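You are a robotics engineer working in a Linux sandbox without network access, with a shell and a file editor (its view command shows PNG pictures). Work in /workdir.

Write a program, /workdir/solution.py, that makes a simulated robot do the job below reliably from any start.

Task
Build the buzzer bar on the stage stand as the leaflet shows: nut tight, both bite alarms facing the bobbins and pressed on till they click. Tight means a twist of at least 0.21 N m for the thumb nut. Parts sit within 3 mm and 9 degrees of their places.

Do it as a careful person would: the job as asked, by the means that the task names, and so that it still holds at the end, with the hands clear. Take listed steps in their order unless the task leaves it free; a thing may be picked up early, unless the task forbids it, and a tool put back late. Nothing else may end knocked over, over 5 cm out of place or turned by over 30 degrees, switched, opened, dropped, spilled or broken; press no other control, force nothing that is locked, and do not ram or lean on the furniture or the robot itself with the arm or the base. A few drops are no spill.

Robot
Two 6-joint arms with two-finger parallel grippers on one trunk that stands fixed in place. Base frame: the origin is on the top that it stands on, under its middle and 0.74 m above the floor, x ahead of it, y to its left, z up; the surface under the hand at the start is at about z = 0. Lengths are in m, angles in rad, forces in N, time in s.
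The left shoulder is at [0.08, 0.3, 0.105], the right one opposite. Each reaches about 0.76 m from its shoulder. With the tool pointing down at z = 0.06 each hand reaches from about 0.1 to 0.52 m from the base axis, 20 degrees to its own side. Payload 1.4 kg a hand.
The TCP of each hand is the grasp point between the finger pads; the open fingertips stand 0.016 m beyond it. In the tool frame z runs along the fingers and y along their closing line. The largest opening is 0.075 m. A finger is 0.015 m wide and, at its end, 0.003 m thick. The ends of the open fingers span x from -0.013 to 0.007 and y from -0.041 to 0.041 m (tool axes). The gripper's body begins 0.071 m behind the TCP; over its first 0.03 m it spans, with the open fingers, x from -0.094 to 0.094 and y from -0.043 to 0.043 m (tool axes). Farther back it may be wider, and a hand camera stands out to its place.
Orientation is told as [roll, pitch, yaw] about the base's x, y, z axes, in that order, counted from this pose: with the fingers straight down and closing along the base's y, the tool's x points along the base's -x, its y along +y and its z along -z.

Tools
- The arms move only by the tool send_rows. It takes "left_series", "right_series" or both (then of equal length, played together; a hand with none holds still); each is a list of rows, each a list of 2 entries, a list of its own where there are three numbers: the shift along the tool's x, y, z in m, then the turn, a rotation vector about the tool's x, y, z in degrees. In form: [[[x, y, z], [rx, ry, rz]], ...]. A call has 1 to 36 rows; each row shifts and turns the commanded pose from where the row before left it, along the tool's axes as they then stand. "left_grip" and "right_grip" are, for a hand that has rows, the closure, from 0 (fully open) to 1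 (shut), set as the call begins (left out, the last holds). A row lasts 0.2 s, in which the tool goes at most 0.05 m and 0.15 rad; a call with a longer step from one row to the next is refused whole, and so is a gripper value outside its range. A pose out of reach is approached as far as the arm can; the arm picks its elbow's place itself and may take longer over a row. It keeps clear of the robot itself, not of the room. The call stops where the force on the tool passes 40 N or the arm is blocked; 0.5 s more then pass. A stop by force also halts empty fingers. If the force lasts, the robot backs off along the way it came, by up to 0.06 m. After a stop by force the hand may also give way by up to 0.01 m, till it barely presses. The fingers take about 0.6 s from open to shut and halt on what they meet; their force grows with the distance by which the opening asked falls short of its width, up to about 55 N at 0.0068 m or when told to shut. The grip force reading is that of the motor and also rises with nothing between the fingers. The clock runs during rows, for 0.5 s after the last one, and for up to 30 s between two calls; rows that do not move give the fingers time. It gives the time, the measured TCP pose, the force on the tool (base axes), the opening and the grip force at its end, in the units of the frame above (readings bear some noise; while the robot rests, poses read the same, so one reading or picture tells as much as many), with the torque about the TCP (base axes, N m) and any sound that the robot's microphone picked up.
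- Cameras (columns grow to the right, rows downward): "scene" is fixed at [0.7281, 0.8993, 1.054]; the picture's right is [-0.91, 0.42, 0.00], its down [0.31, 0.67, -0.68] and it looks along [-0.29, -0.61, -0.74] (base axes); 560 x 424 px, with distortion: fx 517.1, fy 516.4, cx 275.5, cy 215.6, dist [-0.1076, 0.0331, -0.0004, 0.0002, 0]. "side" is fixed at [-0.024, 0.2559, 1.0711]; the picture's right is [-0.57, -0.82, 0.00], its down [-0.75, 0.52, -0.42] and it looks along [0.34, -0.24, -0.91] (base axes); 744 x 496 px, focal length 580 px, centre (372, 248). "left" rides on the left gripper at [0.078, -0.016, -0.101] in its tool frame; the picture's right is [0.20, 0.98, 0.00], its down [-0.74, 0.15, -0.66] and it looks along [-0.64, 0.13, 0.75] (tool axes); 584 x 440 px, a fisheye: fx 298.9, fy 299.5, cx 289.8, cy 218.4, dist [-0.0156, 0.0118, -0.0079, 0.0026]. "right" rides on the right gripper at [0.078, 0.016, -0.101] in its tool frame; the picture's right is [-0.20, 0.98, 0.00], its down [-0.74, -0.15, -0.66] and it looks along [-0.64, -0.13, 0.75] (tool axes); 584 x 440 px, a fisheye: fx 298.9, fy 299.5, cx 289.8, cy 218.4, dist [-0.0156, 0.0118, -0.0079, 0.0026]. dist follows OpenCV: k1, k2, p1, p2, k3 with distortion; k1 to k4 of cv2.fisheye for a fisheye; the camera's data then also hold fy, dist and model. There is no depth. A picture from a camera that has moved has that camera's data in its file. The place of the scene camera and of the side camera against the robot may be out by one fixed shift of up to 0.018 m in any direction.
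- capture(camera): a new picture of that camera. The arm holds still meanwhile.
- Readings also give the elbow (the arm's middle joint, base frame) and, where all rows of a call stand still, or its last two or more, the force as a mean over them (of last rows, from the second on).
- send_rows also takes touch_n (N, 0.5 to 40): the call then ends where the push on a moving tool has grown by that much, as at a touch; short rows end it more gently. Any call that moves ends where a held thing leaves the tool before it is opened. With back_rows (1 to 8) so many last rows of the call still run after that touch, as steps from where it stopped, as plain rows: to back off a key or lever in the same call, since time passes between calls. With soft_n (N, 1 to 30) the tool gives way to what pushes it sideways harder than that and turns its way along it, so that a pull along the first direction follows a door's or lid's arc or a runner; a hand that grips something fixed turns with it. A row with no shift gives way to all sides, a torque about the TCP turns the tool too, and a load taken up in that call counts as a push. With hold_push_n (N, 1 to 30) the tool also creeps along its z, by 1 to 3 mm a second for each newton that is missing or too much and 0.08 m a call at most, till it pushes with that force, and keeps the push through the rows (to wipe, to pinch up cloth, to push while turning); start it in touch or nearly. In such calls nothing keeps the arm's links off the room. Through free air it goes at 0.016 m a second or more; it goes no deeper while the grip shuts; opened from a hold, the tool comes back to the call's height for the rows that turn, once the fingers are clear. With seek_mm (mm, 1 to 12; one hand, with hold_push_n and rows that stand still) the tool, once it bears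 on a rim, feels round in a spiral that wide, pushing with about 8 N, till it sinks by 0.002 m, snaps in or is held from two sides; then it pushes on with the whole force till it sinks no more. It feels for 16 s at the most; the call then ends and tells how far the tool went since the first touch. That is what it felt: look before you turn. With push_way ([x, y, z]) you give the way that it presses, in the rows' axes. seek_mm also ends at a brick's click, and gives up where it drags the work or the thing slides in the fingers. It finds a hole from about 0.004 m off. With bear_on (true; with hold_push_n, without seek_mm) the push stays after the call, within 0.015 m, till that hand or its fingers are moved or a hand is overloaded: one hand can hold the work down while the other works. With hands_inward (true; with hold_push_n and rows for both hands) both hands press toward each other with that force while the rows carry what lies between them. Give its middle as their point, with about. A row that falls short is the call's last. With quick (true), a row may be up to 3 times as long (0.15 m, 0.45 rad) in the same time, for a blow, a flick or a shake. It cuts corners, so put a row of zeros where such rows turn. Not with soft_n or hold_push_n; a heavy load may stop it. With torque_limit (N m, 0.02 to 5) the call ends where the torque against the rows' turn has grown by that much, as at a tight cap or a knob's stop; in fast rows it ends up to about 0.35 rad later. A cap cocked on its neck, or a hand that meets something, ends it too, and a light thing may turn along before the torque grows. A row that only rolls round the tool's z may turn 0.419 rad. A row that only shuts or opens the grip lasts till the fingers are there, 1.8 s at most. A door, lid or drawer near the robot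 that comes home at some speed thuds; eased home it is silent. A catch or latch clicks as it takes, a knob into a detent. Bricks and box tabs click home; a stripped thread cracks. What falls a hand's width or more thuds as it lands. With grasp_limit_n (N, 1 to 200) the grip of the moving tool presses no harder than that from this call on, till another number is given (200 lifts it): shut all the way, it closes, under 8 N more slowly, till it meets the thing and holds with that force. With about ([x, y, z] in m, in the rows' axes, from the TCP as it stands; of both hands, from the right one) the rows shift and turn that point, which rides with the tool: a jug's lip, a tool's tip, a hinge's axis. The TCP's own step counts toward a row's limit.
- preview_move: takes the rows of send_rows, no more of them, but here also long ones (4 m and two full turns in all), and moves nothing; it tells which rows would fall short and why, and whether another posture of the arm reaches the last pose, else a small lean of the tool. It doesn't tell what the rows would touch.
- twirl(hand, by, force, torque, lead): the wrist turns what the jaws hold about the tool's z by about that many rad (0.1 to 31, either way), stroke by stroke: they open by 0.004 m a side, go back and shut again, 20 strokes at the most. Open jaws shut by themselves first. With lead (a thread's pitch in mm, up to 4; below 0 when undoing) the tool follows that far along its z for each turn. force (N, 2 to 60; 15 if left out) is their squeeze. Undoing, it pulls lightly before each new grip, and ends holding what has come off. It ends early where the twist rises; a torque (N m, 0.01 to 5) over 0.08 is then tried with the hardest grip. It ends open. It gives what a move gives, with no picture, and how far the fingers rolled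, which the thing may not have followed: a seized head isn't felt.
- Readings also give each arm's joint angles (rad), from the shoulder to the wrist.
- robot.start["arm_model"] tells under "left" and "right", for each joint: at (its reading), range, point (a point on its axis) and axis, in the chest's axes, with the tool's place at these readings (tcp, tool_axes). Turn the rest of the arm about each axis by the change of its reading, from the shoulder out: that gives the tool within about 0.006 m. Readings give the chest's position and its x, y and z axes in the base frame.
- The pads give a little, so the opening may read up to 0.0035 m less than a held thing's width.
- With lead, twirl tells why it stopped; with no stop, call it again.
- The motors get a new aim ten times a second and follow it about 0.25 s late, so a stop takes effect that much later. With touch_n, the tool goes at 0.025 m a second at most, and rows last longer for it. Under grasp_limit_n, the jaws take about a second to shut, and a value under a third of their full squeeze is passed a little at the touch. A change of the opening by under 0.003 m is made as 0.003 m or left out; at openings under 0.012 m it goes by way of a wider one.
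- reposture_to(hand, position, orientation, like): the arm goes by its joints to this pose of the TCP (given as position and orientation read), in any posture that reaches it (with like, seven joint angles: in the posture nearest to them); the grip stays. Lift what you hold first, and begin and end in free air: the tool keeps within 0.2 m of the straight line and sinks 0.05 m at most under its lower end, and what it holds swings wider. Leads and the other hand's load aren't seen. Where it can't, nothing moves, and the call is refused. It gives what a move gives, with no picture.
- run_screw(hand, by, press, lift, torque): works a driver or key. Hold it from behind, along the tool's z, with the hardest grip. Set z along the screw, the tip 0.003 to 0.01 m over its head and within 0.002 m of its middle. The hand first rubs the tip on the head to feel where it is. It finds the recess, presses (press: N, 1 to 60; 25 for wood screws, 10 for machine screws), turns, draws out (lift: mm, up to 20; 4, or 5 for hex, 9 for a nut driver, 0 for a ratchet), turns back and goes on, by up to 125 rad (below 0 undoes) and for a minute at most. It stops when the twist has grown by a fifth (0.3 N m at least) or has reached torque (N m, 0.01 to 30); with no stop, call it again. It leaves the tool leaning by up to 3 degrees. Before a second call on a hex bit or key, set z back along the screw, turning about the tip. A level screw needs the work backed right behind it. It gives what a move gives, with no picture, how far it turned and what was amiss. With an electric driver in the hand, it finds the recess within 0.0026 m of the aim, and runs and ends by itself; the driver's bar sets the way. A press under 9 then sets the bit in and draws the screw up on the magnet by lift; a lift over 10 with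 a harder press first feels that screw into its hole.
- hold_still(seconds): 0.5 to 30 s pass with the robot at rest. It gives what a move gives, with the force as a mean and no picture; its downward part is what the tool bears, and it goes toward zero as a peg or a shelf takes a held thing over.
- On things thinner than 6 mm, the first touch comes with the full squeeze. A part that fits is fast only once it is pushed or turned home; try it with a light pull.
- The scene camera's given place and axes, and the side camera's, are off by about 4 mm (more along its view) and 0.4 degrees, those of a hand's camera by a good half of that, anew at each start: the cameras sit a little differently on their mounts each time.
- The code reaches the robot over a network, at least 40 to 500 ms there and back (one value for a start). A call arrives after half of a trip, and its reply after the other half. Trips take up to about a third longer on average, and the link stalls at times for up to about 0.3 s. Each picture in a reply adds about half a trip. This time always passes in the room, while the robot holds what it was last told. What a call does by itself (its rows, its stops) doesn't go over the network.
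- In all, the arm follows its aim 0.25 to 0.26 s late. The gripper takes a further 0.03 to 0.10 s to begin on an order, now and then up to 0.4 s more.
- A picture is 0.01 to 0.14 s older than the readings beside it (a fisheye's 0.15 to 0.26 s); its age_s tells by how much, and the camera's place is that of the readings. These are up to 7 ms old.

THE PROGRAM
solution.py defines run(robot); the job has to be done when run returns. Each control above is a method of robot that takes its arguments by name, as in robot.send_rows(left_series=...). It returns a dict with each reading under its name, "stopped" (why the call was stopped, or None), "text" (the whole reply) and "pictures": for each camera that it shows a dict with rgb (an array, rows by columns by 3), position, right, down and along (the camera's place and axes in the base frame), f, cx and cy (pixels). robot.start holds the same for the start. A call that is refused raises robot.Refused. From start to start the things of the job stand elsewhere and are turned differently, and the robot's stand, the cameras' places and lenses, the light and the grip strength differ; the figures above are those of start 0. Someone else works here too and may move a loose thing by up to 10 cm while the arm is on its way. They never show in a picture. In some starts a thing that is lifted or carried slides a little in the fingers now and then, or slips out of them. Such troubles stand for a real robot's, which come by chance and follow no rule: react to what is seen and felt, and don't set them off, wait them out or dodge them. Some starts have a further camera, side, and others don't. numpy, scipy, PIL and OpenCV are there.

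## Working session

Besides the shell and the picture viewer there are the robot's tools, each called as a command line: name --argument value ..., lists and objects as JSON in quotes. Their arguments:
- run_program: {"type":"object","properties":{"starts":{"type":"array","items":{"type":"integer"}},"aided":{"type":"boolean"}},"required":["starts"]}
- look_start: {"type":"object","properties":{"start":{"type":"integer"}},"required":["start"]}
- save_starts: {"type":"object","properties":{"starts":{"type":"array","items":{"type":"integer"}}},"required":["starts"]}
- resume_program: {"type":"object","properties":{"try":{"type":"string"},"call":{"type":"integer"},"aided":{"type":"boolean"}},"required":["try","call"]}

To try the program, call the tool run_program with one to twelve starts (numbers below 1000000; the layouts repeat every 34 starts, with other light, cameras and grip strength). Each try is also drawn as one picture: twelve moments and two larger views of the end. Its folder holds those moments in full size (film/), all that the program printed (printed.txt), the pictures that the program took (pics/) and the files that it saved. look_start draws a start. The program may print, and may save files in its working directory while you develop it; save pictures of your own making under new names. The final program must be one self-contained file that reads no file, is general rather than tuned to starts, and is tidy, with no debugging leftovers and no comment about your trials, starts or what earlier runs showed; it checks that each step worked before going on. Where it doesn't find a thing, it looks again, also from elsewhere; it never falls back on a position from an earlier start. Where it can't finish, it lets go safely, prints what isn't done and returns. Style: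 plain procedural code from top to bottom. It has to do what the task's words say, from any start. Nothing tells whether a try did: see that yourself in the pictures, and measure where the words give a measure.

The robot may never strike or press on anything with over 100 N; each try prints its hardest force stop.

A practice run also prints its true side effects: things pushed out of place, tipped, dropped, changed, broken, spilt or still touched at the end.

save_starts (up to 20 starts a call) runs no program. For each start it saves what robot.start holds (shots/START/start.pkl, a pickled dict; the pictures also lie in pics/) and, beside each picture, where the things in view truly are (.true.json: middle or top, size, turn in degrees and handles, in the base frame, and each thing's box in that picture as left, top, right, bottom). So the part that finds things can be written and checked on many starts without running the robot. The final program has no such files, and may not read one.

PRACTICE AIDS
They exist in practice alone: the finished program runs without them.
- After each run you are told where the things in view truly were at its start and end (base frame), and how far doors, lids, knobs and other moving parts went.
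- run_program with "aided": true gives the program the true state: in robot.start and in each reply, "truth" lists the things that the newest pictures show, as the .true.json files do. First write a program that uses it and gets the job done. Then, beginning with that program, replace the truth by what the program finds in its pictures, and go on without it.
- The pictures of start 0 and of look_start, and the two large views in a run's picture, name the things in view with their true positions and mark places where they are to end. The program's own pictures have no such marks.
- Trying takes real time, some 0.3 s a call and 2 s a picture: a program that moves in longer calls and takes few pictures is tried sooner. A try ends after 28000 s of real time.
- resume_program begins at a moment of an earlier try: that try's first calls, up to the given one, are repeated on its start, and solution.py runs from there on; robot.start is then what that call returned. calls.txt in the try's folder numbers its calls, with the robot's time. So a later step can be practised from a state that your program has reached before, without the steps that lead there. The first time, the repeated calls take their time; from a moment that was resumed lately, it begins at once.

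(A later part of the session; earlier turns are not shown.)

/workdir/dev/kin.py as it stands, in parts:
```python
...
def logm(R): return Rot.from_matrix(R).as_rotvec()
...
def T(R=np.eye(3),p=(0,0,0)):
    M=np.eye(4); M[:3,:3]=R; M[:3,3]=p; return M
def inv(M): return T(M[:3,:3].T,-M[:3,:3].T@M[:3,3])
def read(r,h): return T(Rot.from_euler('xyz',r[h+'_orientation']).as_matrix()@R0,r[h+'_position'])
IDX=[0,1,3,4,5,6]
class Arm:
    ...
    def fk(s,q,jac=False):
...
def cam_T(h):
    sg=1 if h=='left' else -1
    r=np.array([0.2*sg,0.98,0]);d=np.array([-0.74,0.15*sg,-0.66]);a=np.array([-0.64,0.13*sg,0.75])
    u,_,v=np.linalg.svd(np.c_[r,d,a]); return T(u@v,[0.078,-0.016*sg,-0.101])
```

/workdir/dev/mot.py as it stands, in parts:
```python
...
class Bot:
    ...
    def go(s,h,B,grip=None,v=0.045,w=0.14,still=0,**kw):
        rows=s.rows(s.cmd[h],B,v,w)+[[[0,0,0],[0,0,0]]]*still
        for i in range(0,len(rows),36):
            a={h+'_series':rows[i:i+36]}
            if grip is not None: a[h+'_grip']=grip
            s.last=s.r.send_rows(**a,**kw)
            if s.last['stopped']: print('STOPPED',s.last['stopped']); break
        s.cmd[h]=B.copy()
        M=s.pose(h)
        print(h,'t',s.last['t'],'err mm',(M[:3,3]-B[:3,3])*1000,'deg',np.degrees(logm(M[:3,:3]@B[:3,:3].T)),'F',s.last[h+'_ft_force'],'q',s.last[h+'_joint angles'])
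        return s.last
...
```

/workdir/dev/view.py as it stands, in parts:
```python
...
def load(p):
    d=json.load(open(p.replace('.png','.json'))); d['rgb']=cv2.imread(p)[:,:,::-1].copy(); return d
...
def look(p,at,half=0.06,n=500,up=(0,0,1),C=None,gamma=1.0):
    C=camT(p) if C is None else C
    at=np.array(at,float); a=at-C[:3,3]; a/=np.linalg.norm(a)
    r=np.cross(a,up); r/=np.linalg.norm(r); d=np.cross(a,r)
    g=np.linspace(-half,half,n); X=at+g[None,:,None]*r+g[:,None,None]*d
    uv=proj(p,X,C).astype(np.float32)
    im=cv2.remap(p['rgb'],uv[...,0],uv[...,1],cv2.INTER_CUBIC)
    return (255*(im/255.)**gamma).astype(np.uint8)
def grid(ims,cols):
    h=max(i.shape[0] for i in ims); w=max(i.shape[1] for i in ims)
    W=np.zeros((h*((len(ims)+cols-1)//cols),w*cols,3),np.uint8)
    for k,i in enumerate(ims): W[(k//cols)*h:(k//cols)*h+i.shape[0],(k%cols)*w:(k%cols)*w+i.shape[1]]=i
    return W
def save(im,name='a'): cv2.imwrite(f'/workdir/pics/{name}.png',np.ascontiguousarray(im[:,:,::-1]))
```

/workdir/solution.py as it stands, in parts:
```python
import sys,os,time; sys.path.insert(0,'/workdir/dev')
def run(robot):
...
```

View /workdir/pics/a.png

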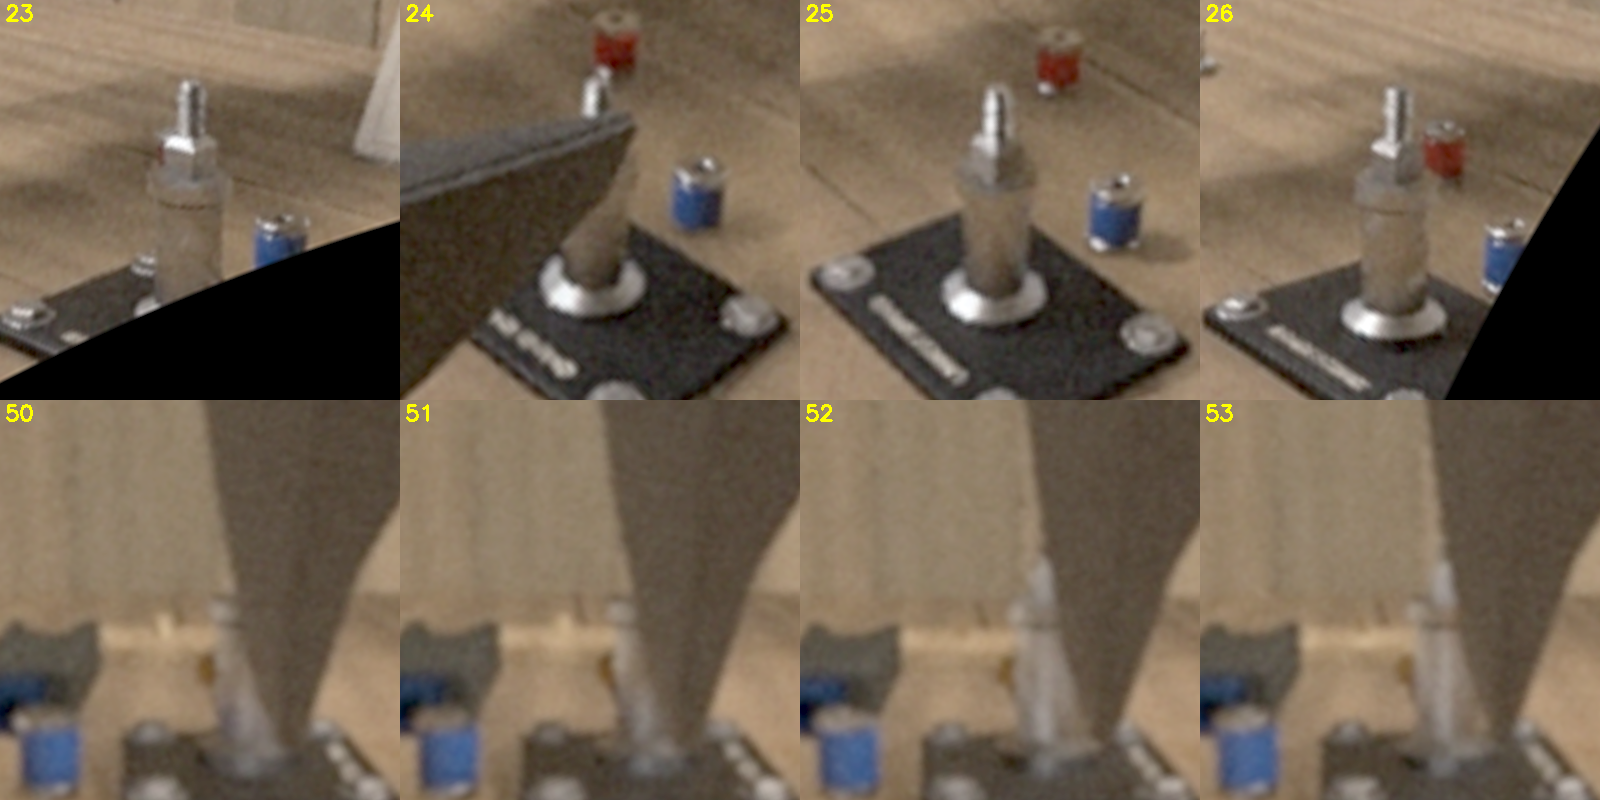

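View /workdir/pics/b.png

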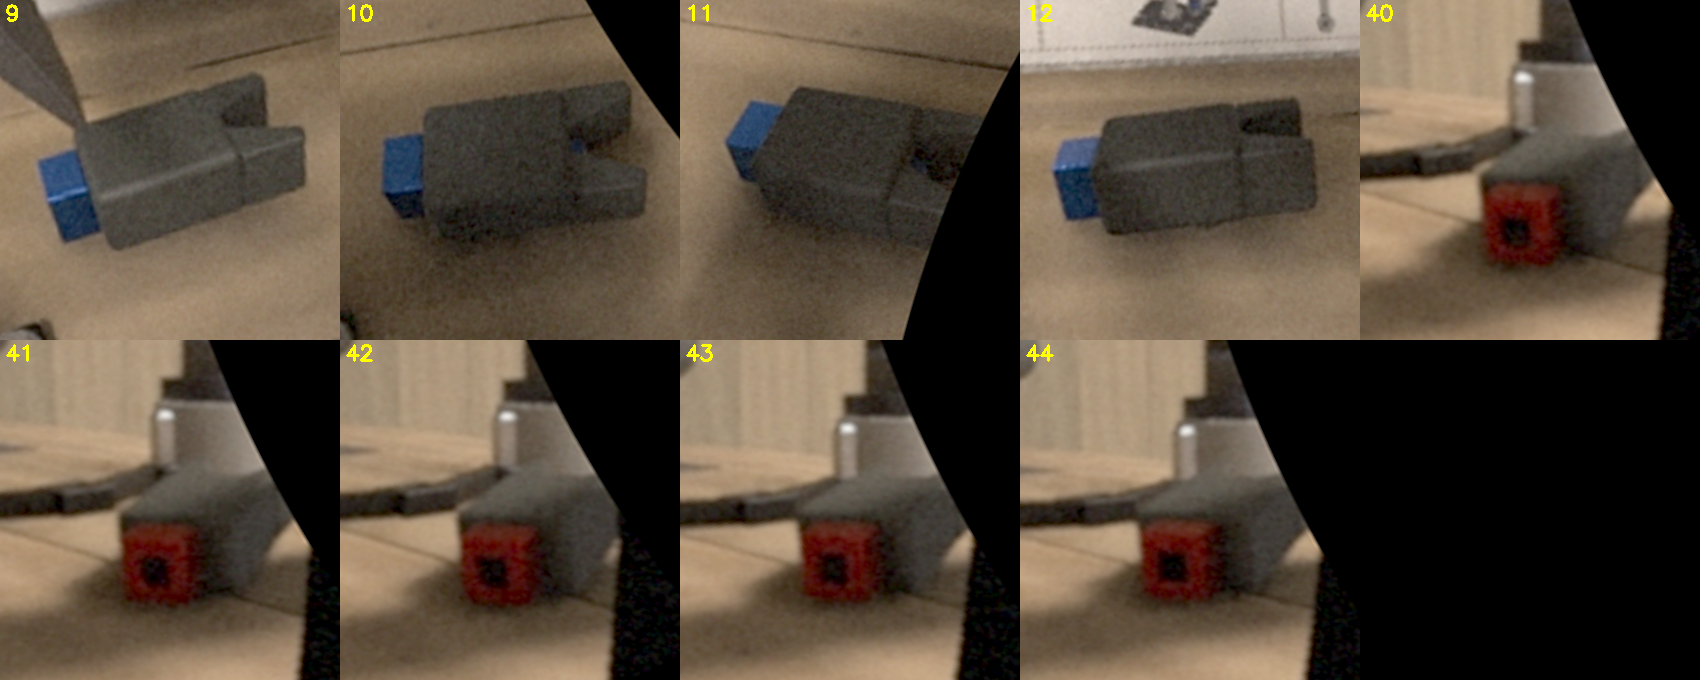

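```bash
cd /workdir; python3 - <<'E'
import sys; sys.path.insert(0,'/workdir/dev')
from view import *
from kin import *
np.set_printoptions(precision=2,suppress=True,linewidth=170)
L=pickle.load(open('/workdir/runs/004_start0/log.pkl','rb'))
for i,l in enumerate(L):
    h=l['h']; M=read(l['read'],h); B=l['cmd']
    if i%3==0 or 18<i<42: print(i,l['tag'],(M[:3,3]-B[:3,3])*1000,np.degrees(logm(M[:3,:3]@B[:3,:3].T)),np.array(l['read'][h+'_joint angles'])[IDX],l['read']['t'],[k for k in l['read'] if k not in L[0]['read']])
P=pickle.load(open('/tmp/P.pkl','rb'))
def sheet(idx,half,name,cols=4,n=400):
    ims=[]
    for i in idx:
        l=L[i]
        im=look(l['pic'],P[l['h'],l['tag']],half,n,gamma=0.6); cv2.putText(im,str(i),(5,20),0,0.7,(255,255,0),2); ims.append(im)
    save(grid(ims,cols),name)
sheet([1,3,6,7,19,20,27,28,29,30,31,33],0.05,'a',4,380); sheet([13,14,15,35,36,37,38,39],0.07,'b',4,380)
E
```

```text
0 nut [-1.36  0.16 -0.43] [0.11 0.23 0.02] [0.05 0.31 1.72 1.11 1.57 0.95] 2.6 []
3 nut [ 9.37  7.98 36.92] [-14.02  11.46 -68.01] [0.34 0.28 1.46 1.31 1.78 0.49] 10.1 []
6 peg [-65.85 125.64  44.03] [-23.07   1.72  25.56] [ 0.8   0.56  1.33  1.5   1.89 -0.85] 19.3 []
9 alarm [-100.96   58.88   44.  ] [-28.61  -9.87  30.38] [0.73 0.57 1.12 1.52 2.09 0.96] 27.4 ['right hand out of reach, approached as far as the arm can']
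12 alarm [-108.28   50.48   32.92] [-28.58  -9.75  30.54] [0.9  0.24 1.73 0.87 2.29 0.38] 38.9 []
15 ears [-61.42 -50.47  43.97] [-28.87  -9.95  30.27] [ 1.17 -0.13  2.22  1.35  2.01 -0.98] 48.5 []
18 arm [  4.67 -72.64 149.28] [-27.56 -33.2   36.14] [ 1.12 -0.28  1.81  1.53  2.31  0.65] 56.7 ['right hand out of reach, approached as far as the arm can']
19 arm [ 21.82 -89.15 141.8 ] [  6.88 -55.51 -23.76] [ 1.12 -0.28  1.81  1.53  2.31  0.65] 58.2 ['right hand out of reach, approached as far as the arm can']
20 arm [ 27.58 -84.52 137.34] [  6.98 -55.46 -24.25] [ 1.49 -0.32  2.08  1.41  2.54 -0.21] 61.5 []
21 arm [-21.46 -83.58 122.85] [  6.84 -55.29 -24.01] [ 1.86 -0.73  2.14  1.53  2.69  0.28] 64.1 []
22 arm [-12.78 -91.36 157.02] [-10.48 -54.28   9.59] [ 1.69 -0.69  2.22  1.51  2.93  1.  ] 66.6 ['right hand out of reach, approached as far as the arm can']
23 stand [-178.7  -189.46  170.01] [-29.79 -75.19  49.36] [ 1.69 -0.69  2.22  1.53  2.93  1.02] 68.1 ['right hand out of reach, approached as far as the arm can']
24 stand [-146.   -215.2   152.69] [-29.66 -75.6   49.09] [ 1.7  -0.68  2.71  1.06  2.93 -1.34] 73.4 []
25 stand [-192.74 -208.87  134.69] [-29.94 -75.58  48.83] [ 1.85 -0.87  2.49  1.16  2.6  -1.07] 75.9 []
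26 stand [-222.77 -175.64  188.44] [-38.01 -71.81  59.9 ] [ 2.12 -0.83  2.42  1.43  3.1   0.33] 79.3 ['right hand out of reach, approached as far as the arm can']
27 arm [-0.02 -0.61  1.18] [0.   0.   0.09] [-0.04  0.92  0.74  1.48  1.57 -1.07] 83.5 ["left joints allow a turn about the tool's z of"]
28 arm [ 10.88 -32.26  -0.42] [   0.44   -0.2  -114.73] [-0.08  0.99  0.61  1.53  1.57 -0.71] 85.7 ['left hand out of reach, approached as far as the arm can', "left joints allow a turn about the tool's z of"]
29 arm [  1.28 -49.36  -0.61] [   0.24   -0.03 -114.29] [-0.19  0.67  1.15  1.19  1.14 -1.29] 88.3 ["left joints allow a turn about the tool's z of"]
30 arm [-35.34 -18.37  -2.01] [  0.07  -0.7  -66.93] [-0.19  0.77  0.99  1.52  1.14 -1.93] 90.6 ['left hand out of reach, approached as far as the arm can', "left joints allow a turn about the tool's z of"]
31 bobbin [-42.38 232.31  26.52] [-22.04   1.38 -15.55] [-0.15  0.55  1.36  1.37  1.21 -2.05] 92.3 ['left hand out of reach, approached as far as the arm can', "left joints allow a turn about the tool's z of"]
32 bobbin [-43.78 210.82  17.47] [-20.41 -10.92 -76.63] [-0.2   0.89  0.86  1.53  1.23 -0.78] 95.9 ['left hand out of reach, approached as far as the arm can', "left joints allow a turn about the tool's z of"]
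33 bobbin [-65.41 195.9   24.81] [-20.44 -10.6  -75.79] [-0.3   0.64  1.28  1.28  0.81 -1.3 ] 98.5 ["left joints allow a turn about the tool's z of"]
34 bobbin [-74.63 253.95  24.41] [-21.23  -0.44 -19.81] [-0.3   0.68  1.23  1.52  0.81 -1.85] 100.6 ['left hand out of reach, approached as far as the arm can', "left joints allow a turn about the tool's z of"]
35 ears [101.37 188.52  14.32] [-46.4    2.37   6.86] [-0.3   0.68  1.23  1.53  0.81 -1.85] 102.2 ['left hand out of reach, approached as far as the arm can', "left joints allow a turn about the tool's z of"]
36 ears [ 77.24 143.11  18.71] [-54.94 -34.73 -50.64] [-0.3   0.69  1.2   1.54  0.82 -1.78] 103.7 ['left hand out of reach, approached as far as the arm can', "left joints allow a turn about the tool's z of"]
37 ears [ 97.49 108.29   6.57] [ -25.48  -49.36 -116.99] [-0.3   0.7   1.2   1.53  0.82 -1.75] 105.2 ['left hand out of reach, approached as far as the arm can', "left joints allow a turn about the tool's z of"]
38 ears [ 66.99 106.84   4.18] [-20.24 -14.64 -97.91] [-0.3   0.69  1.22  1.52  0.8  -1.77] 106.8 ['left hand out of reach, approached as far as the arm can', "left joints allow a turn about the tool's z of"]
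39 ears [ 89.84 161.17  24.84] [-22.12   0.93 -20.42] [-0.3   0.69  1.22  1.53  0.8  -1.81] 108.3 ['left hand out of reach, approached as far as the arm can', "left joints allow a turn about the tool's z of"]
40 alarm [243.89 163.84 -14.1 ] [-46.37   8.61  19.75] [-0.31  0.69  1.22  1.54  0.8  -1.81] 109.8 ['left hand out of reach, approached as far as the arm can', "left joints allow a turn about the tool's z of"]
41 alarm [213.18 137.23  -7.57] [-57.95 -30.03 -41.32] [-0.31  0.68  1.24  1.52  0.8  -1.81] 111.3 ['left hand out of reach, approached as far as the arm can', "left joints allow a turn about the tool's z of"]
42 alarm [216.66  89.85 -15.  ] [ -29.67  -46.48 -105.51] [-0.31  0.69  1.22  1.52  0.79 -1.75] 112.9 ['left hand out of reach, approached as far as the arm can', "left joints allow a turn about the tool's z of"]
45 bar [251.32 234.14  -6.53] [-40.45  17.15  34.29] [-0.21  0.51  1.43  1.47  0.86 -2.05] 117.9 ['left hand out of reach, approached as far as the arm can', "left joints allow a turn about the tool's z of"]
48 bar [241.33 240.13  -4.18] [-19.6    1.55 -56.18] [-0.17  0.61  1.28  1.53  0.88 -1.67] 122.8 ['left hand out of reach, approached as far as the arm can', "left joints allow a turn about the tool's z of"]
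51 stand [ 37.23 274.29  44.79] [ -34.36  -34.13 -100.99] [-0.17  0.61  1.28  1.53  0.88 -1.7 ] 127.7 ['left hand out of reach, approached as far as the arm can', "left joints allow a turn about the tool's z of"]
```

View /workdir/pics/a.png

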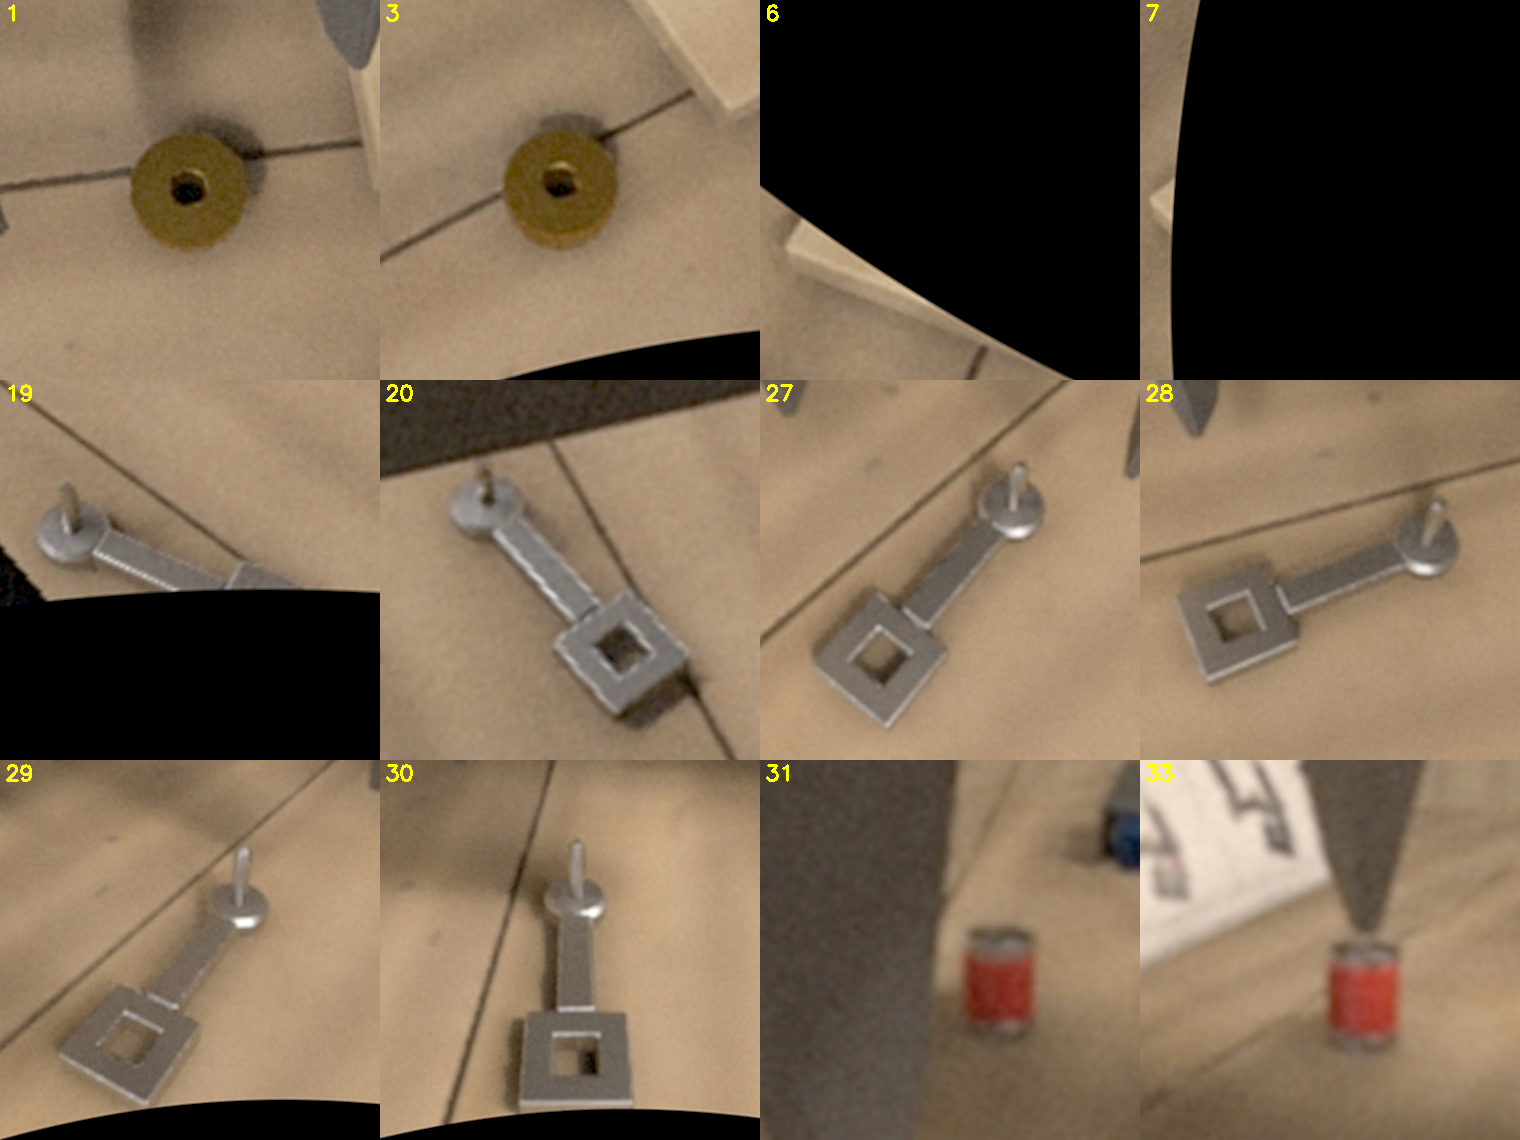

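View /workdir/pics/b.png

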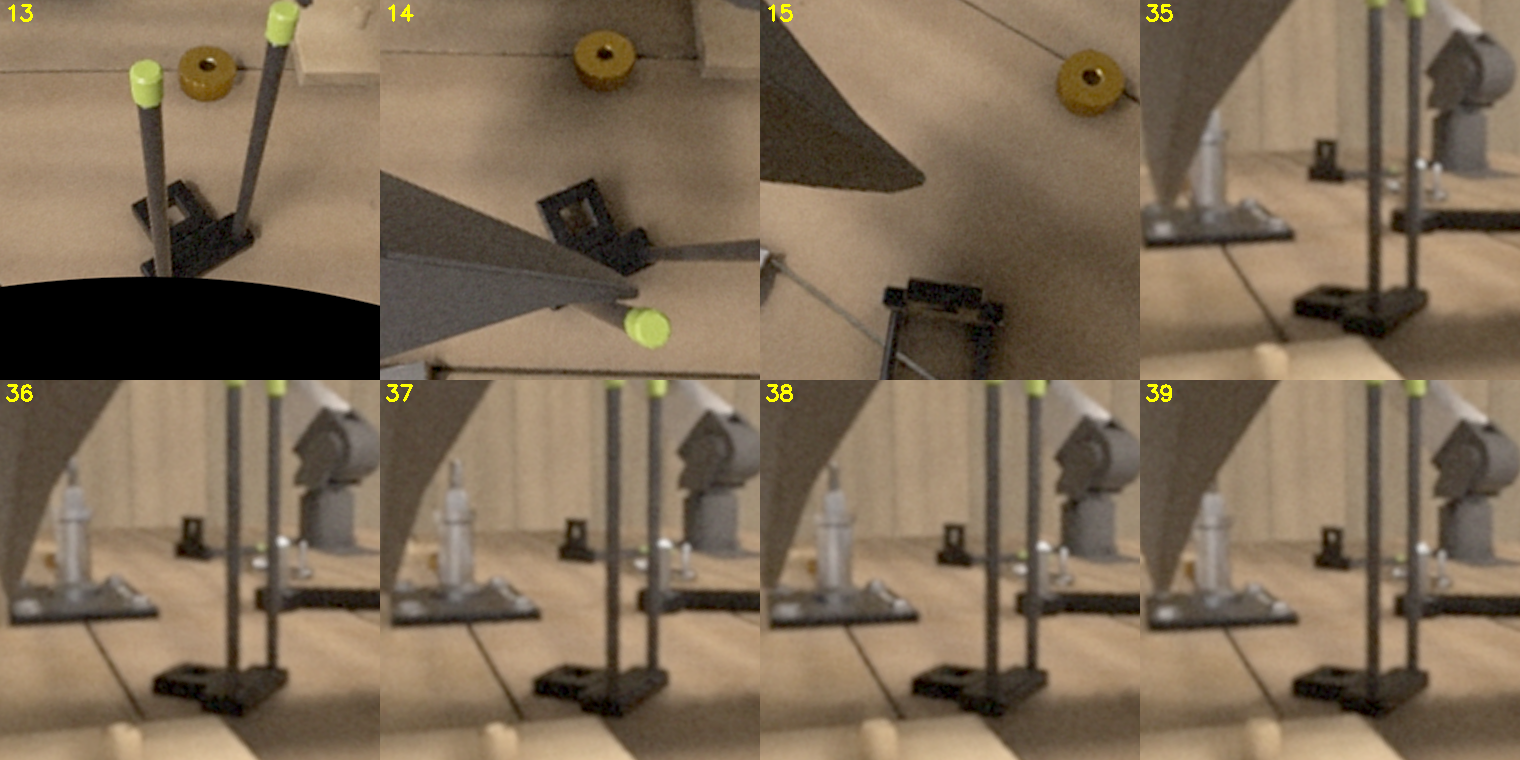

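```bash
cd /workdir
cat > /tmp/t.py <<'E'
import sys; sys.path.insert(0,'/workdir/dev')
from kin import *
import pickle,json
np.set_printoptions(precision=4,suppress=True,linewidth=170)
for s in range(0,34,3):
    st=pickle.load(open(f'/workdir/shots/{s}/start.pkl','rb'))
    z=[t['foot_top_z'] for t in json.load(open(f'/workdir/shots/{s}/pics/000_side.true.json'))['things'] if t['name'] in('buzzer bar',)]
    print(s,st['chest position'],z,st['left_position'],st['right_position'],st['right_orientation'],st['arm_model']['left']['point'][0])
for s in (0,7):
  st=pickle.load(open(f'/workdir/shots/{s}/start.pkl','rb'))
  for h in ('left','right'):
    A=Arm(st,h)
    M,J,P=A.fk(np.array([0,0,0,0,np.pi/2,0]),True)
    print(h);print(np.c_[P,J[3:].T]);print(M[:3])
L=pickle.load(open('/workdir/runs/004_start0/log.pkl','rb'))
st=pickle.load(open(f'/workdir/shots/0/start.pkl','rb'))
for l in L[::5]:
    h=l['h'];A=Arm(st,h);M=A.fk(np.array(l['read'][h+'_joint angles'])[IDX]);B=read(l['read'],h)
    p=l['pic'];C=T(np.c_[p['right'],p['down'],p['along']],p['position']);X=inv(B)@C
    print((M[:3,3]-B[:3,3])*1000,np.degrees(logm(M[:3,:3]@B[:3,:3].T)),X[:3,3]*1000,np.degrees(logm(cam_T(h)[:3,:3].T@X[:3,:3])))
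E
python3 /tmp/t.py
```

```text
0 [0.0001, 0.0, 0.1051] [[0.0, 0.044]] [0.3983, 0.298, 0.1315] [0.3986, -0.2982, 0.1308] [0.002, -0.002, -0.004] [0.06, 0.3, -0.0409]
3 [0.0, 0.0001, 0.1052] [[0.0, 0.044]] [0.3986, 0.298, 0.131] [0.3879, -0.2197, 0.1308] [0.004, 0.002, 0.002] [0.06, 0.3, -0.0409]
6 [-0.0, 0.0, 0.1049] [[0.0, 0.044]] [0.3981, 0.2979, 0.1334] [0.2997, -0.2417, 0.1308] [0.003, 0.0, 0.004] [0.06, 0.3, -0.0409]
9 [-0.0001, 0.0001, 0.1049] [[0.0, 0.044]] [0.3985, 0.2982, 0.1316] [0.2996, -0.2423, 0.1307] [0.002, 0.004, 0.002] [0.06, 0.3, -0.0409]
12 [-0.0001, -0.0, 0.105] [[0.0, 0.044]] [0.399, 0.2978, 0.1212] [0.3978, -0.2982, 0.1308] [0.002, 0.002, -0.002] [0.06, 0.3, -0.0409]
15 [-0.0, 0.0, 0.1049] [[0.0, 0.044]] [0.3994, 0.2977, 0.1199] [0.3973, -0.2977, 0.1317] [0.004, 0.002, -0.002] [0.06, 0.3, -0.0409]
18 [-0.0001, 0.0, 0.1049] [[0.0, 0.044]] [0.3976, 0.2989, 0.12] [0.3996, -0.2981, 0.1308] [0.003, -0.007, -0.002] [0.06, 0.3, -0.0409]
21 [0.0, 0.0, 0.105] [[0.0, 0.044]] [0.3975, 0.2979, 0.1325] [0.3971, -0.2977, 0.131] [0.002, 0.003, -0.004] [0.06, 0.3, -0.0409]
24 [0.0, -0.0001, 0.105] [[0.0, 0.044]] [0.3985, 0.2977, 0.1312] [0.3976, -0.2978, 0.1309] [0.003, 0.0, -0.002] [0.06, 0.3, -0.0409]
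27 [0.0002, -0.0, 0.105] [[0.0, 0.044]] [0.3979, 0.2982, 0.1339] [0.3975, -0.2979, 0.1314] [0.002, 0.003, -0.002] [0.06, 0.3, -0.0409]
30 [-0.0001, 0.0002, 0.105] [[0.0, 0.044]] [0.3983, 0.298, 0.1327] [0.3988, -0.298, 0.1306] [0.004, -0.004, 0.005] [0.06, 0.3, -0.0409]
33 [0.0001, -0.0001, 0.1051] [[0.0, 0.044]] [0.3983, 0.2982, 0.1315] [0.3982, -0.2983, 0.1309] [0.0, -0.002, 0.0] [0.06, 0.3, -0.0409]
left
[[ 0.0601  0.3     0.0642  0.      0.     -1.    ]
 [ 0.0801  0.3     0.1051  0.0001  1.      0.    ]
 [ 0.0801  0.3     0.3692  0.0001  1.     -0.    ]
 [ 0.0202  0.3     0.6141  0.0001  1.     -0.    ]
 [-0.0193  0.3     0.6881 -1.      0.0001  0.    ]
 [ 0.0202  0.3     0.7234 -0.     -0.     -1.    ]]
[[ 1.      0.      0.      0.0642]
 [-0.      1.      0.      0.3   ]
 [-0.     -0.      1.      0.8544]]
right
[[ 0.0601 -0.3     0.0642  0.      0.      1.    ]
 [ 0.0801 -0.3     0.1051 -0.      1.      0.    ]
 [ 0.0801 -0.3     0.3692 -0.      1.     -0.    ]
 [ 0.0201 -0.3     0.6141 -0.      1.     -0.    ]
 [-0.0194 -0.3     0.6882  1.      0.     -0.0001]
 [ 0.0201 -0.3     0.7234  0.0001 -0.0001  1.    ]]
[[ 1.      0.      0.0001  0.0641]
 [-0.      1.     -0.0001 -0.3   ]
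 [-0.0001  0.0001  1.      0.8544]]
left
[[ 0.0601  0.3     0.064   0.      0.     -1.    ]
 [ 0.0801  0.3     0.1049 -0.      1.      0.    ]
 [ 0.0802  0.3     0.3689 -0.      1.      0.    ]
 [ 0.0202  0.3     0.6138 -0.      1.     -0.    ]
 [-0.0194  0.3     0.6878 -1.     -0.     -0.    ]
 [ 0.0201  0.3     0.7231  0.     -0.     -1.    ]]
[[ 1.     -0.0001 -0.      0.0642]
 [ 0.0001  1.     -0.      0.3   ]
 [ 0.      0.      1.      0.8541]]
right
[[ 0.0601 -0.3     0.064   0.      0.      1.    ]
 [ 0.0801 -0.3     0.1049 -0.0001  1.      0.    ]
 [ 0.0801 -0.3     0.369  -0.0001  1.     -0.    ]
 [ 0.0201 -0.2999  0.6141 -0.0001  1.      0.    ]
 [-0.0194 -0.3     0.6881  1.      0.0001 -0.    ]
 [ 0.0201 -0.3001  0.7234  0.     -0.      1.    ]]
[[ 1.     -0.0001  0.      0.0641]
 [ 0.0001  1.     -0.     -0.3   ]
 [-0.      0.      1.      0.8544]]
[ 0.5225 -0.1554  0.1725] [-0.0142 -0.1418  0.0058] [  77.6836   17.1715 -100.9246] [ 0.0362 -0.1362  0.2236]
[-0.0958  0.0739 -0.1357] [0.0165 0.0607 0.0421] [  77.2854   16.5232 -100.8782] [ 0.0681 -0.1183  0.192 ]
[ 0.1776 -0.6972  0.3644] [-0.0575  0.0249 -0.0096] [  79.2322   15.2743 -100.669 ] [ 0.0787 -0.1268  0.2049]
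[-0.167  -0.3271  0.0529] [-0.0706  0.1257 -0.0325] [  79.0378   15.4926 -100.712 ] [ 0.0394 -0.1048  0.2538]
[ 0.0738 -0.1571  0.2928] [ 0.0778 -0.0036 -0.014 ] [  78.4774   15.0649 -100.0073] [ 0.0405 -0.0754  0.1332]
[ 0.3138 -0.02    0.2765] [ 0.0703 -0.0307 -0.0186] [ 78.9851  15.6952 -99.65  ] [ 0.0969 -0.0839  0.1492]
[ 0.4182 -0.2546 -0.0243] [-0.0033 -0.0057 -0.086 ] [  78.7184  -15.294  -100.4723] [ 0.3543 -0.2386  0.0065]
[ 0.1423 -0.2816  0.3683] [ 0.0439 -0.0137 -0.1013] [  78.5558  -16.3448 -100.5853] [ 0.0946  0.0072 -0.1957]
[0.606  0.3523 0.3423] [ 0.0852 -0.1551  0.1025] [  78.9107  -16.3238 -100.9465] [ 0.0572  0.1688 -0.1104]
[ 0.4214 -0.2081  0.2731] [-0.0238 -0.0229  0.0437] [  78.6609  -16.1349 -101.2641] [ 0.2429  0.0477 -0.1477]
[0.4647 0.1418 0.6764] [ 0.0047 -0.0581  0.0567] [  78.5171  -15.8897 -100.8638] [ 0.0855  0.0554 -0.1429]
```

```bash
cd /workdir
mkdir -p src; cat > src/a_geom.py <<'E'
import itertools
import math

import cv2
import numpy as np
from scipy.spatial.transform import Rotation

MM = 0.001
DEG = math.pi / 180
HANDS = ("left", "right")
UP = np.array([0.0, 0.0, 1.0])


# ---------------------------------------------------------------- geometry

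def shift(x=0.0, y=0.0, z=0.0):
    pose = np.eye(4)
    pose[:3, 3] = x, y, z
    return pose


def turn(axis, angle):
    """Turn about x, y or z (axis 0, 1, 2); an array of angles gives an array of poses."""
    angle = np.asarray(angle, float)
    pose = np.zeros(angle.shape + (4, 4))
    i, j = (axis + 1) % 3, (axis + 2) % 3
    pose[..., axis, axis] = pose[..., 3, 3] = 1
    pose[..., i, i] = pose[..., j, j] = np.cos(angle)
    pose[..., j, i] = np.sin(angle)
    pose[..., i, j] = -np.sin(angle)
    return pose


def rot_x(angle):
    return turn(0, angle)


def rot_y(angle):
    return turn(1, angle)


def rot_z(angle):
    return turn(2, angle)


def inv(pose):
    out = np.zeros_like(pose)
    out[..., :3, :3] = np.swapaxes(pose[..., :3, :3], -1, -2)
    out[..., :3, 3] = -np.einsum("...ij,...j->...i", out[..., :3, :3], pose[..., :3, 3])
    out[..., 3, 3] = 1
    return out


def carry(pose, points):
    """Points (n, 3) given in a frame, told in the frame that the pose (or poses) is told in."""
    return np.asarray(points) @ np.swapaxes(pose[..., :3, :3], -1, -2) + pose[..., None, :3, 3]


def from_step(step):
    """The pose of a shift (first three numbers) and a rotation vector (last three)."""
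    pose = shift(*step[:3])
    pose[:3, :3] = cv2.Rodrigues(np.array(step[3:6], float))[0]
    return pose


def to_step(pose):
    return np.r_[pose[:3, 3], Rotation.from_matrix(pose[:3, :3]).as_rotvec()]


def blend(a, b, share):
    return a @ from_step(to_step(inv(a) @ b) * share)


def wrap(angle, period=2 * math.pi):
    return (angle + period / 2) % period - period / 2


def unit(v):
    return v / (np.linalg.norm(v, axis=-1, keepdims=True) + 1e-12)


def yaw_of(pose):
    return math.atan2(pose[1, 0] - pose[0, 1], pose[0, 0] + pose[1, 1])


def tilt_of(pose):
    return math.acos(np.clip(pose[2, 2], -1, 1))


def level(x, y, z, yaw):
    return shift(x, y, z) @ rot_z(yaw)


# ---------------------------------------------------------------- the arms

DOWN = np.diag([-1.0, 1.0, -1.0, 1.0])
SIDE = {"left": 1, "right": -1}
SHOULDER_OUT, UPPER_ARM, FOREARM, WRIST, TCP = 0.02, 0.264, (-0.06, 0.245), 0.074, (0.044, 0.0, 0.1663)
JOINT_LOW = np.array([-2.5, -1.53, 0.45, -1.535, -1.45, -2.059])
JOINT_HIGH = np.array([2.5, 2.05, 3.05, 1.535, 1.45, 2.059])


def arm_base(hand):
    return np.array([0.06, 0.3 * SIDE[hand], 0.105])


def joint_frames(hand, q):
    """The frames of the six joints and of the tool, for joint angles of shape (..., 6)."""
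    q = np.asarray(q, float)
    offsets = [arm_base(hand), (SHOULDER_OUT, 0, 0), (0, 0, UPPER_ARM), (FOREARM[0], 0, FOREARM[1]),
               (0, 0, WRIST), (0, 0, 0)]
    frames, pose = [], np.eye(4)
    for i, axis in enumerate((2, 1, 1, 1, 0, 2)):
        pose = pose @ shift(*offsets[i]) @ turn(axis, q[..., i])
        frames.append(pose)
    return frames + [pose @ shift(*TCP)]


def tool_at(hand, q):
    return joint_frames(hand, q)[6]


def joints_for(hand, pose):
    """Joint angles for tool poses (..., 4, 4), and how far they stay from their limits."""
    axes = pose[..., :3, :3]
    wrist = pose[..., :3, 3] - axes @ np.array(TCP) - arm_base(hand)
    swing = np.arctan2(wrist[..., 1], wrist[..., 0])
    axes = rot_z(-swing)[..., :3, :3] @ axes
    pitch = np.arctan2(axes[..., 0, 2], axes[..., 2, 2])
    out = np.hypot(wrist[..., 0], wrist[..., 1]) - SHOULDER_OUT - WRIST * np.sin(pitch)
    up = wrist[..., 2] - WRIST * np.cos(pitch)
    fore = math.hypot(*FOREARM)
    bend = np.arccos(np.clip((out ** 2 + up ** 2 - UPPER_ARM ** 2 - fore ** 2) / (2 * UPPER_ARM * fore), -1, 1))
    shoulder = np.arctan2(out, up) - np.arctan2(fore * np.sin(bend), UPPER_ARM + fore * np.cos(bend))
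    elbow = bend - math.atan2(*FOREARM)
    q = np.stack([swing, shoulder, elbow, wrap(pitch - shoulder - elbow), -np.arcsin(np.clip(axes[..., 1, 2], -1, 1)),
                  np.arctan2(axes[..., 1, 0], axes[..., 1, 1])], -1)
    return q, np.minimum(q - JOINT_LOW, JOINT_HIGH - q).min(-1)


def read_pose(reply, hand):
    pose = shift(*reply[hand + "_position"])
    pose[:3, :3] = Rotation.from_euler("xyz", reply[hand + "_orientation"]).as_matrix()
    return pose @ DOWN


def camera_mount(hand):
    s = SIDE[hand]
    u, _, v = np.linalg.svd(np.array([[0.2 * s, -0.74, -0.644], [0.98, 0.153 * s, 0.132 * s], [0, -0.657, 0.754]]))
    pose = shift(0.078, -0.016 * s, -0.101)
    pose[:3, :3] = u @ v
    return pose
E
cat > dev/explore.py <<'E'
import sys,pickle,time; sys.path.insert(0,'/workdir/src')
from a_geom import *
np.set_printoptions(precision=4,suppress=True,linewidth=170)
def tool_pts():
    P=[]
    for sy in(-1,1):
        for z,x0,x1,y in[(0.016,-0.013,0.007,0.042),(-0.02,-0.03,0.01,0.05),(-0.05,-0.06,0.01,0.06),(-0.075,-0.09,0.01,0.06),(-0.13,-0.09,0.01,0.05),(-0.2,-0.09,0.0,0.05)]:
            for x in(x0,x1): P.append([x,sy*y,z])
    for dx in(-1,1):
        for dy in(-1,1):
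            for dz in(-1,1): P.append([0.08+0.018*dx,0.033*dy,-0.105+0.02*dz])
    P+=[[0.04,0,-0.11],[-0.04,0,-0.071]]
    return np.array(P)
TP=tool_pts()
def clear(M,obs):
    P=carry(M,TP); d=P[...,2].min(-1)
    for x,y,r,hh in obs:
        d=np.minimum(d,np.maximum(np.hypot(P[...,0]-x,P[...,1]-y)-r,P[...,2]-hh).min(-1))
    return d
def obstacles(truth):
    o=[(0,0,0.06,1)]
    for t in truth:
        if t['name']=='leaflet':
            a=np.radians(t['yaw'])
            for u in np.linspace(-0.17,0.17,6): o+=[(t['centre'][0]+u*np.cos(a),t['centre'][1]+u*np.sin(a),r,z) for r,z in((0.1,0.09),(0.075,0.18),(0.05,0.27))]
        elif t['name']=='buzzer bar':
            a=np.radians(t['yaw'])
            for u in np.linspace(-0.085,0.085,5): o.append((t['centre'][0]+u*np.cos(a),t['centre'][1]+u*np.sin(a),0.035,0.044))
        else: o.append((*t['centre'][:2],max(t['size'][:2])/2+0.01 if 'alarm' not in t['name'] else 0.045,t['foot_top_z'][1]))
    return o
def view_pose(h,P,d,az,pitch,off=0.25,side=0):
    M=rot_z(az)@rot_y(-pitch)@DOWN; C=M@camera_mount(h)
    ray=C[:3,:3]@np.array([np.sin(side),-np.sin(off)*np.cos(side),np.cos(off)*np.cos(side)])
    M[:3,3]=np.array(P)-ray*d-C[:3,3]; return M
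def best_view(h,P,az,pitch,obs,d0=0.1,m=0.015):
    for d in np.arange(d0,0.26,0.01):
        for off in(0.15,0.3,0.42):
            M=view_pose(h,P,d,az,pitch,off)
            if clear(M,obs)>m and joints_for(h,M)[1]>0.04: return M
class Bot:
    def __init__(s,robot,obs=()):
        s.r=robot; s.last=robot.start; s.log=[]; s.obs=list(obs); s.rng=np.random.default_rng(0)
        s.cmd={h:read_pose(robot.start,h) for h in HANDS}
    def pose(s,h): return read_pose(s.last,h)
    def send(s,h,poses,grip=None,still=1,**kw):
        rows=[];A=s.cmd[h]
        for B in poses:
            st=to_step(inv(A)@B); n=max(1,int(np.ceil(max(np.linalg.norm(st[:3])/0.048,np.linalg.norm(st[3:])/0.145))))
            for i in range(n):
                C=blend(A,B,1/(n-i)); st=to_step(inv(A)@C); rows.append([st[:3].tolist(),np.degrees(st[3:]).tolist()]); A=C
        rows+=[[[0,0,0],[0,0,0]]]*still
        for i in range(0,len(rows),36):
            a={h+'_series':rows[i:i+36]}
            if grip is not None: a[h+'_grip']=grip
            s.last=s.r.send_rows(**a,**kw)
            odd=[k for k in s.last if 'reach' in k]
            if s.last['stopped'] or odd:
                print('STOPPED',s.last['stopped'],odd); s.cmd[h]=s.pose(h); return s.last
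        s.cmd[h]=A; return s.last
    def free(s,h,a,b,m):
        n=int(np.abs(a-b).max()/0.03)+2
        return clear(tool_at(h,np.linspace(a,b,n)),s.obs).min()>m
    def go(s,h,M,**kw):
        a=joints_for(h,s.cmd[h])[0]; b=joints_for(h,M)[0]
        m=min(0.012,clear(s.cmd[h],s.obs)-0.002,clear(M,s.obs)-0.002)
        way=[a,b]
        if not s.free(h,a,b,m):
            for k in range(3000):
                up=s.rng.uniform(0.02,0.03+k*0.002 if k<100 else 0.2,2)
                mid=[np.clip(joints_for(h,shift(*s.rng.normal(0,min(0.05,k*0.001),2),u)@X)[0],JOINT_LOW+0.05,JOINT_HIGH-0.05) for u,X in zip(up,(s.cmd[h],M))]
                way=[a,*mid,b]
                if all(s.free(h,x,y,m) for x,y in zip(way,way[1:])): break
            else: print('no path'); return False
        poses=[]
        for x,y in zip(way,way[1:]):
            for n in range(1,80):
                P=tool_at(h,np.linspace(x,y,n+1)); S=np.array([to_step(inv(P[i])@P[i+1]) for i in range(n)])
                if np.linalg.norm(S[:,:3],axis=1).max()<0.047 and np.linalg.norm(S[:,3:],axis=1).max()<0.143: break
            poses+=list(P[1:])
        s.send(h,poses,**kw); return True
    def shot(s,h,tag,P=None):
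        r=s.r.capture(camera=h)
        s.log.append(dict(tag=tag,h=h,P=P,pic=r['pictures'][h],read={k:v for k,v in s.last.items() if k not in('text','pictures','truth','arm_model')},truth=r.get('truth'),cmd={k:v.copy() for k,v in s.cmd.items()}))
    def save(s): pickle.dump(s.log,open('log.pkl','wb'))
E
cat > solution.py <<'E'
import sys,os,time; sys.path.insert(0,'/workdir/dev')
from explore import *
def run(robot):
    truth=robot.start['truth']
    t0=time.time()
    pegs=[np.array(t['centre']) for t in truth if t['name']=='peg block']
    stand=np.r_[(pegs[0]+pegs[1])[:2]/2,0.05]; stand[0]-=0.03
    b=Bot(robot,obstacles(truth)+[(*stand[:2],0.03,0.1)])
    home=dict(b.cmd)
    for h in HANDS:
        other=[t for t in truth if t['name']!='leaflet' and t['centre'][1]*SIDE[h]>-0.0]
        jobs=[(t['name'],t['centre']) for t in other]+[('stand',stand)]
        for name,P in jobs:
            a0=np.arctan2(P[1]-0.3*SIDE[h],P[0]-0.06)
            for da,pitch in[(-1.3,0.2),(0,0),(1.3,0.2),(0,0.6)]+([(-0.6,0.75),(0.6,0.75)] if name in('stand','buzzer bar') else []):
                for pp in (pitch,pitch+0.25):
                    M=best_view(h,P,a0+da,pp,b.obs)
                    if M is not None: break
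                if M is None: print('no view',name,da,pitch); continue
                if b.go(h,M,still=2): b.shot(h,name,P)
        b.go(h,home[h])
    print('real',time.time()-t0)
    b.save()
E
python3 - <<'E'
import sys; sys.path.insert(0,'/workdir/dev')
from explore import *
L=pickle.load(open('/workdir/runs/004_start0/log.pkl','rb'))
for l in L[::9]:
    h=l['h'];B=read_pose(l['read'],h);q,m=joints_for(h,B);print(q,m,l['read'][h+'_joint angles'],np.abs(tool_at(h,q)-B).max())
E
```

```text
[ 0.0522  0.3146  1.7167  1.1143 -0.0021  0.9512] 0.4207390045727608 [0.052, 0.314, 0.0, 1.717, 1.112, 1.569, 0.951] 6.184289191857317e-16
[0.7262 0.5668 1.1199 1.5251 0.5176 0.9581] 0.009949619657317887 [0.726, 0.569, 0.0, 1.119, 1.525, 2.089, 0.958] 2.220446049250313e-16
[ 1.1178 -0.2821  1.8106  1.5301  0.7361  0.6494] 0.00486984740473928 [1.119, -0.283, 0.0, 1.81, 1.531, 2.307, 0.649] 4.440892098500626e-16
[ 0.0425  0.9186  0.7389  1.4841 -0.      1.0725] 0.05088248073012358 [-0.042, 0.918, 0.0, 0.738, 1.484, 1.571, -1.072] 6.855801099530883e-16
[0.2993 0.6949 1.2005 1.5364 0.754  1.7808] -0.0013576715404346462 [-0.3, 0.695, 0.0, 1.201, 1.536, 0.817, -1.78] 1.1102230246251565e-16
[0.2153 0.5097 1.434  1.4705 0.713  2.0503] 0.008716163282517009 [-0.215, 0.51, 0.0, 1.433, 1.47, 0.857, -2.049] 3.469446951953614e-16
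```

run_program --starts '[18]' --aided true

```text
start 18: the program ran to its end; ended at 225 s after 120 calls; force stops 0; side effects: none; picture: runs/005_start18/film.png
truly, at the start (base frame, m): buzzer bar middle [0.328, 0.115, 0.022], turned 67.0 degrees; bobbin arm middle [0.483, 0.037, 0.014], turned 76.0 degrees; snag ears middle [0.47, 0.215, 0.06], turned 78.0 degrees; red bobbin middle [0.447, -0.044, 0.014], turned -106.0 degrees; bobbin arm middle [0.413, -0.169, 0.014], turned 19.0 degrees; snag ears middle [0.478, -0.259, 0.06], turned -152.0 degrees; blue bobbin middle [0.338, -0.147, 0.014], turned -104.0 degrees; thumb nut middle [0.388, -0.07, 0.006], turned -141.0 degrees; red bite alarm middle [0.182, 0.036, 0.016], turned -42.0 degrees; blue bite alarm middle [0.521, -0.07, 0.016], turned -35.0 degrees; peg block middle [0.39, 0.29, 0.012], turned -90.0 degrees; peg block middle [0.39, -0.29, 0.012], turned -90.0 degrees; leaflet middle [0.722, -0.088, 0.133], turned -90.0 degrees
truly, at the end (base frame, m): buzzer bar middle [0.328, 0.115, 0.022], turned 67.0 degrees; bobbin arm middle [0.483, 0.037, 0.014], turned 76.0 degrees; snag ears middle [0.47, 0.215, 0.06], turned 78.0 degrees; red bobbin middle [0.447, -0.044, 0.014], turned -106.0 degrees; bobbin arm middle [0.413, -0.169, 0.014], turned 19.0 degrees; snag ears middle [0.478, -0.259, 0.06], turned -152.0 degrees; blue bobbin middle [0.338, -0.147, 0.014], turned -104.0 degrees; thumb nut middle [0.388, -0.07, 0.006], turned -141.0 degrees; red bite alarm middle [0.182, 0.036, 0.016], turned -42.0 degrees; blue bite alarm middle [0.521, -0.07, 0.016], turned -35.0 degrees; peg block middle [0.39, 0.29, 0.012], turned -90.0 degrees; peg block middle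 [0.39, -0.29, 0.012], turned -90.0 degrees; leaflet middle [0.722, -0.088, 0.133], turned -90.0 degrees
no view bobbin arm -1.3 0.2
no view blue bite alarm -1.3 0.2
no view blue bite alarm 1.3 0.2
real 202.58417201042175
```

```bash
cd /workdir; python3 - <<'E'
import sys; sys.path.insert(0,'/workdir/dev')
from view import *
L=pickle.load(open('/workdir/runs/005_start18/log.pkl','rb'))
from itertools import groupby
print([(k,[i for i,_ in g]) for k,g in groupby(enumerate(L),lambda x:x[1]['tag']+x[1]['h'][0])])
def sheet(tags,half,name,cols=4,n=400):
    ims=[]
    for i,l in enumerate(L):
        if l['tag'] in tags:
            im=look(l['pic'],l['P'],half,n,gamma=0.7); cv2.putText(im,str(i),(5,20),0,0.7,(255,255,0),2); ims.append(im)
    save(grid(ims,cols),name)
sheet(['stand'],0.06,'a',4,380); sheet(['buzzer bar'],0.11,'b',3,520)
E
```

```text
[('buzzer barl', [0, 1, 2, 3, 4, 5]), ('bobbin arml', [6, 7, 8]), ('snag earsl', [9, 10, 11, 12]), ('red bite alarml', [13, 14, 15, 16]), ('peg blockl', [17, 18, 19, 20]), ('standl', [21, 22, 23, 24, 25, 26]), ('red bobbinr', [27, 28, 29, 30]), ('bobbin armr', [31, 32, 33, 34]), ('snag earsr', [35, 36, 37, 38]), ('blue bobbinr', [39, 40, 41, 42]), ('thumb nutr', [43, 44, 45, 46]), ('blue bite alarmr', [47, 48]), ('peg blockr', [49, 50, 51, 52]), ('standr', [53, 54, 55, 56, 57, 58])]
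```

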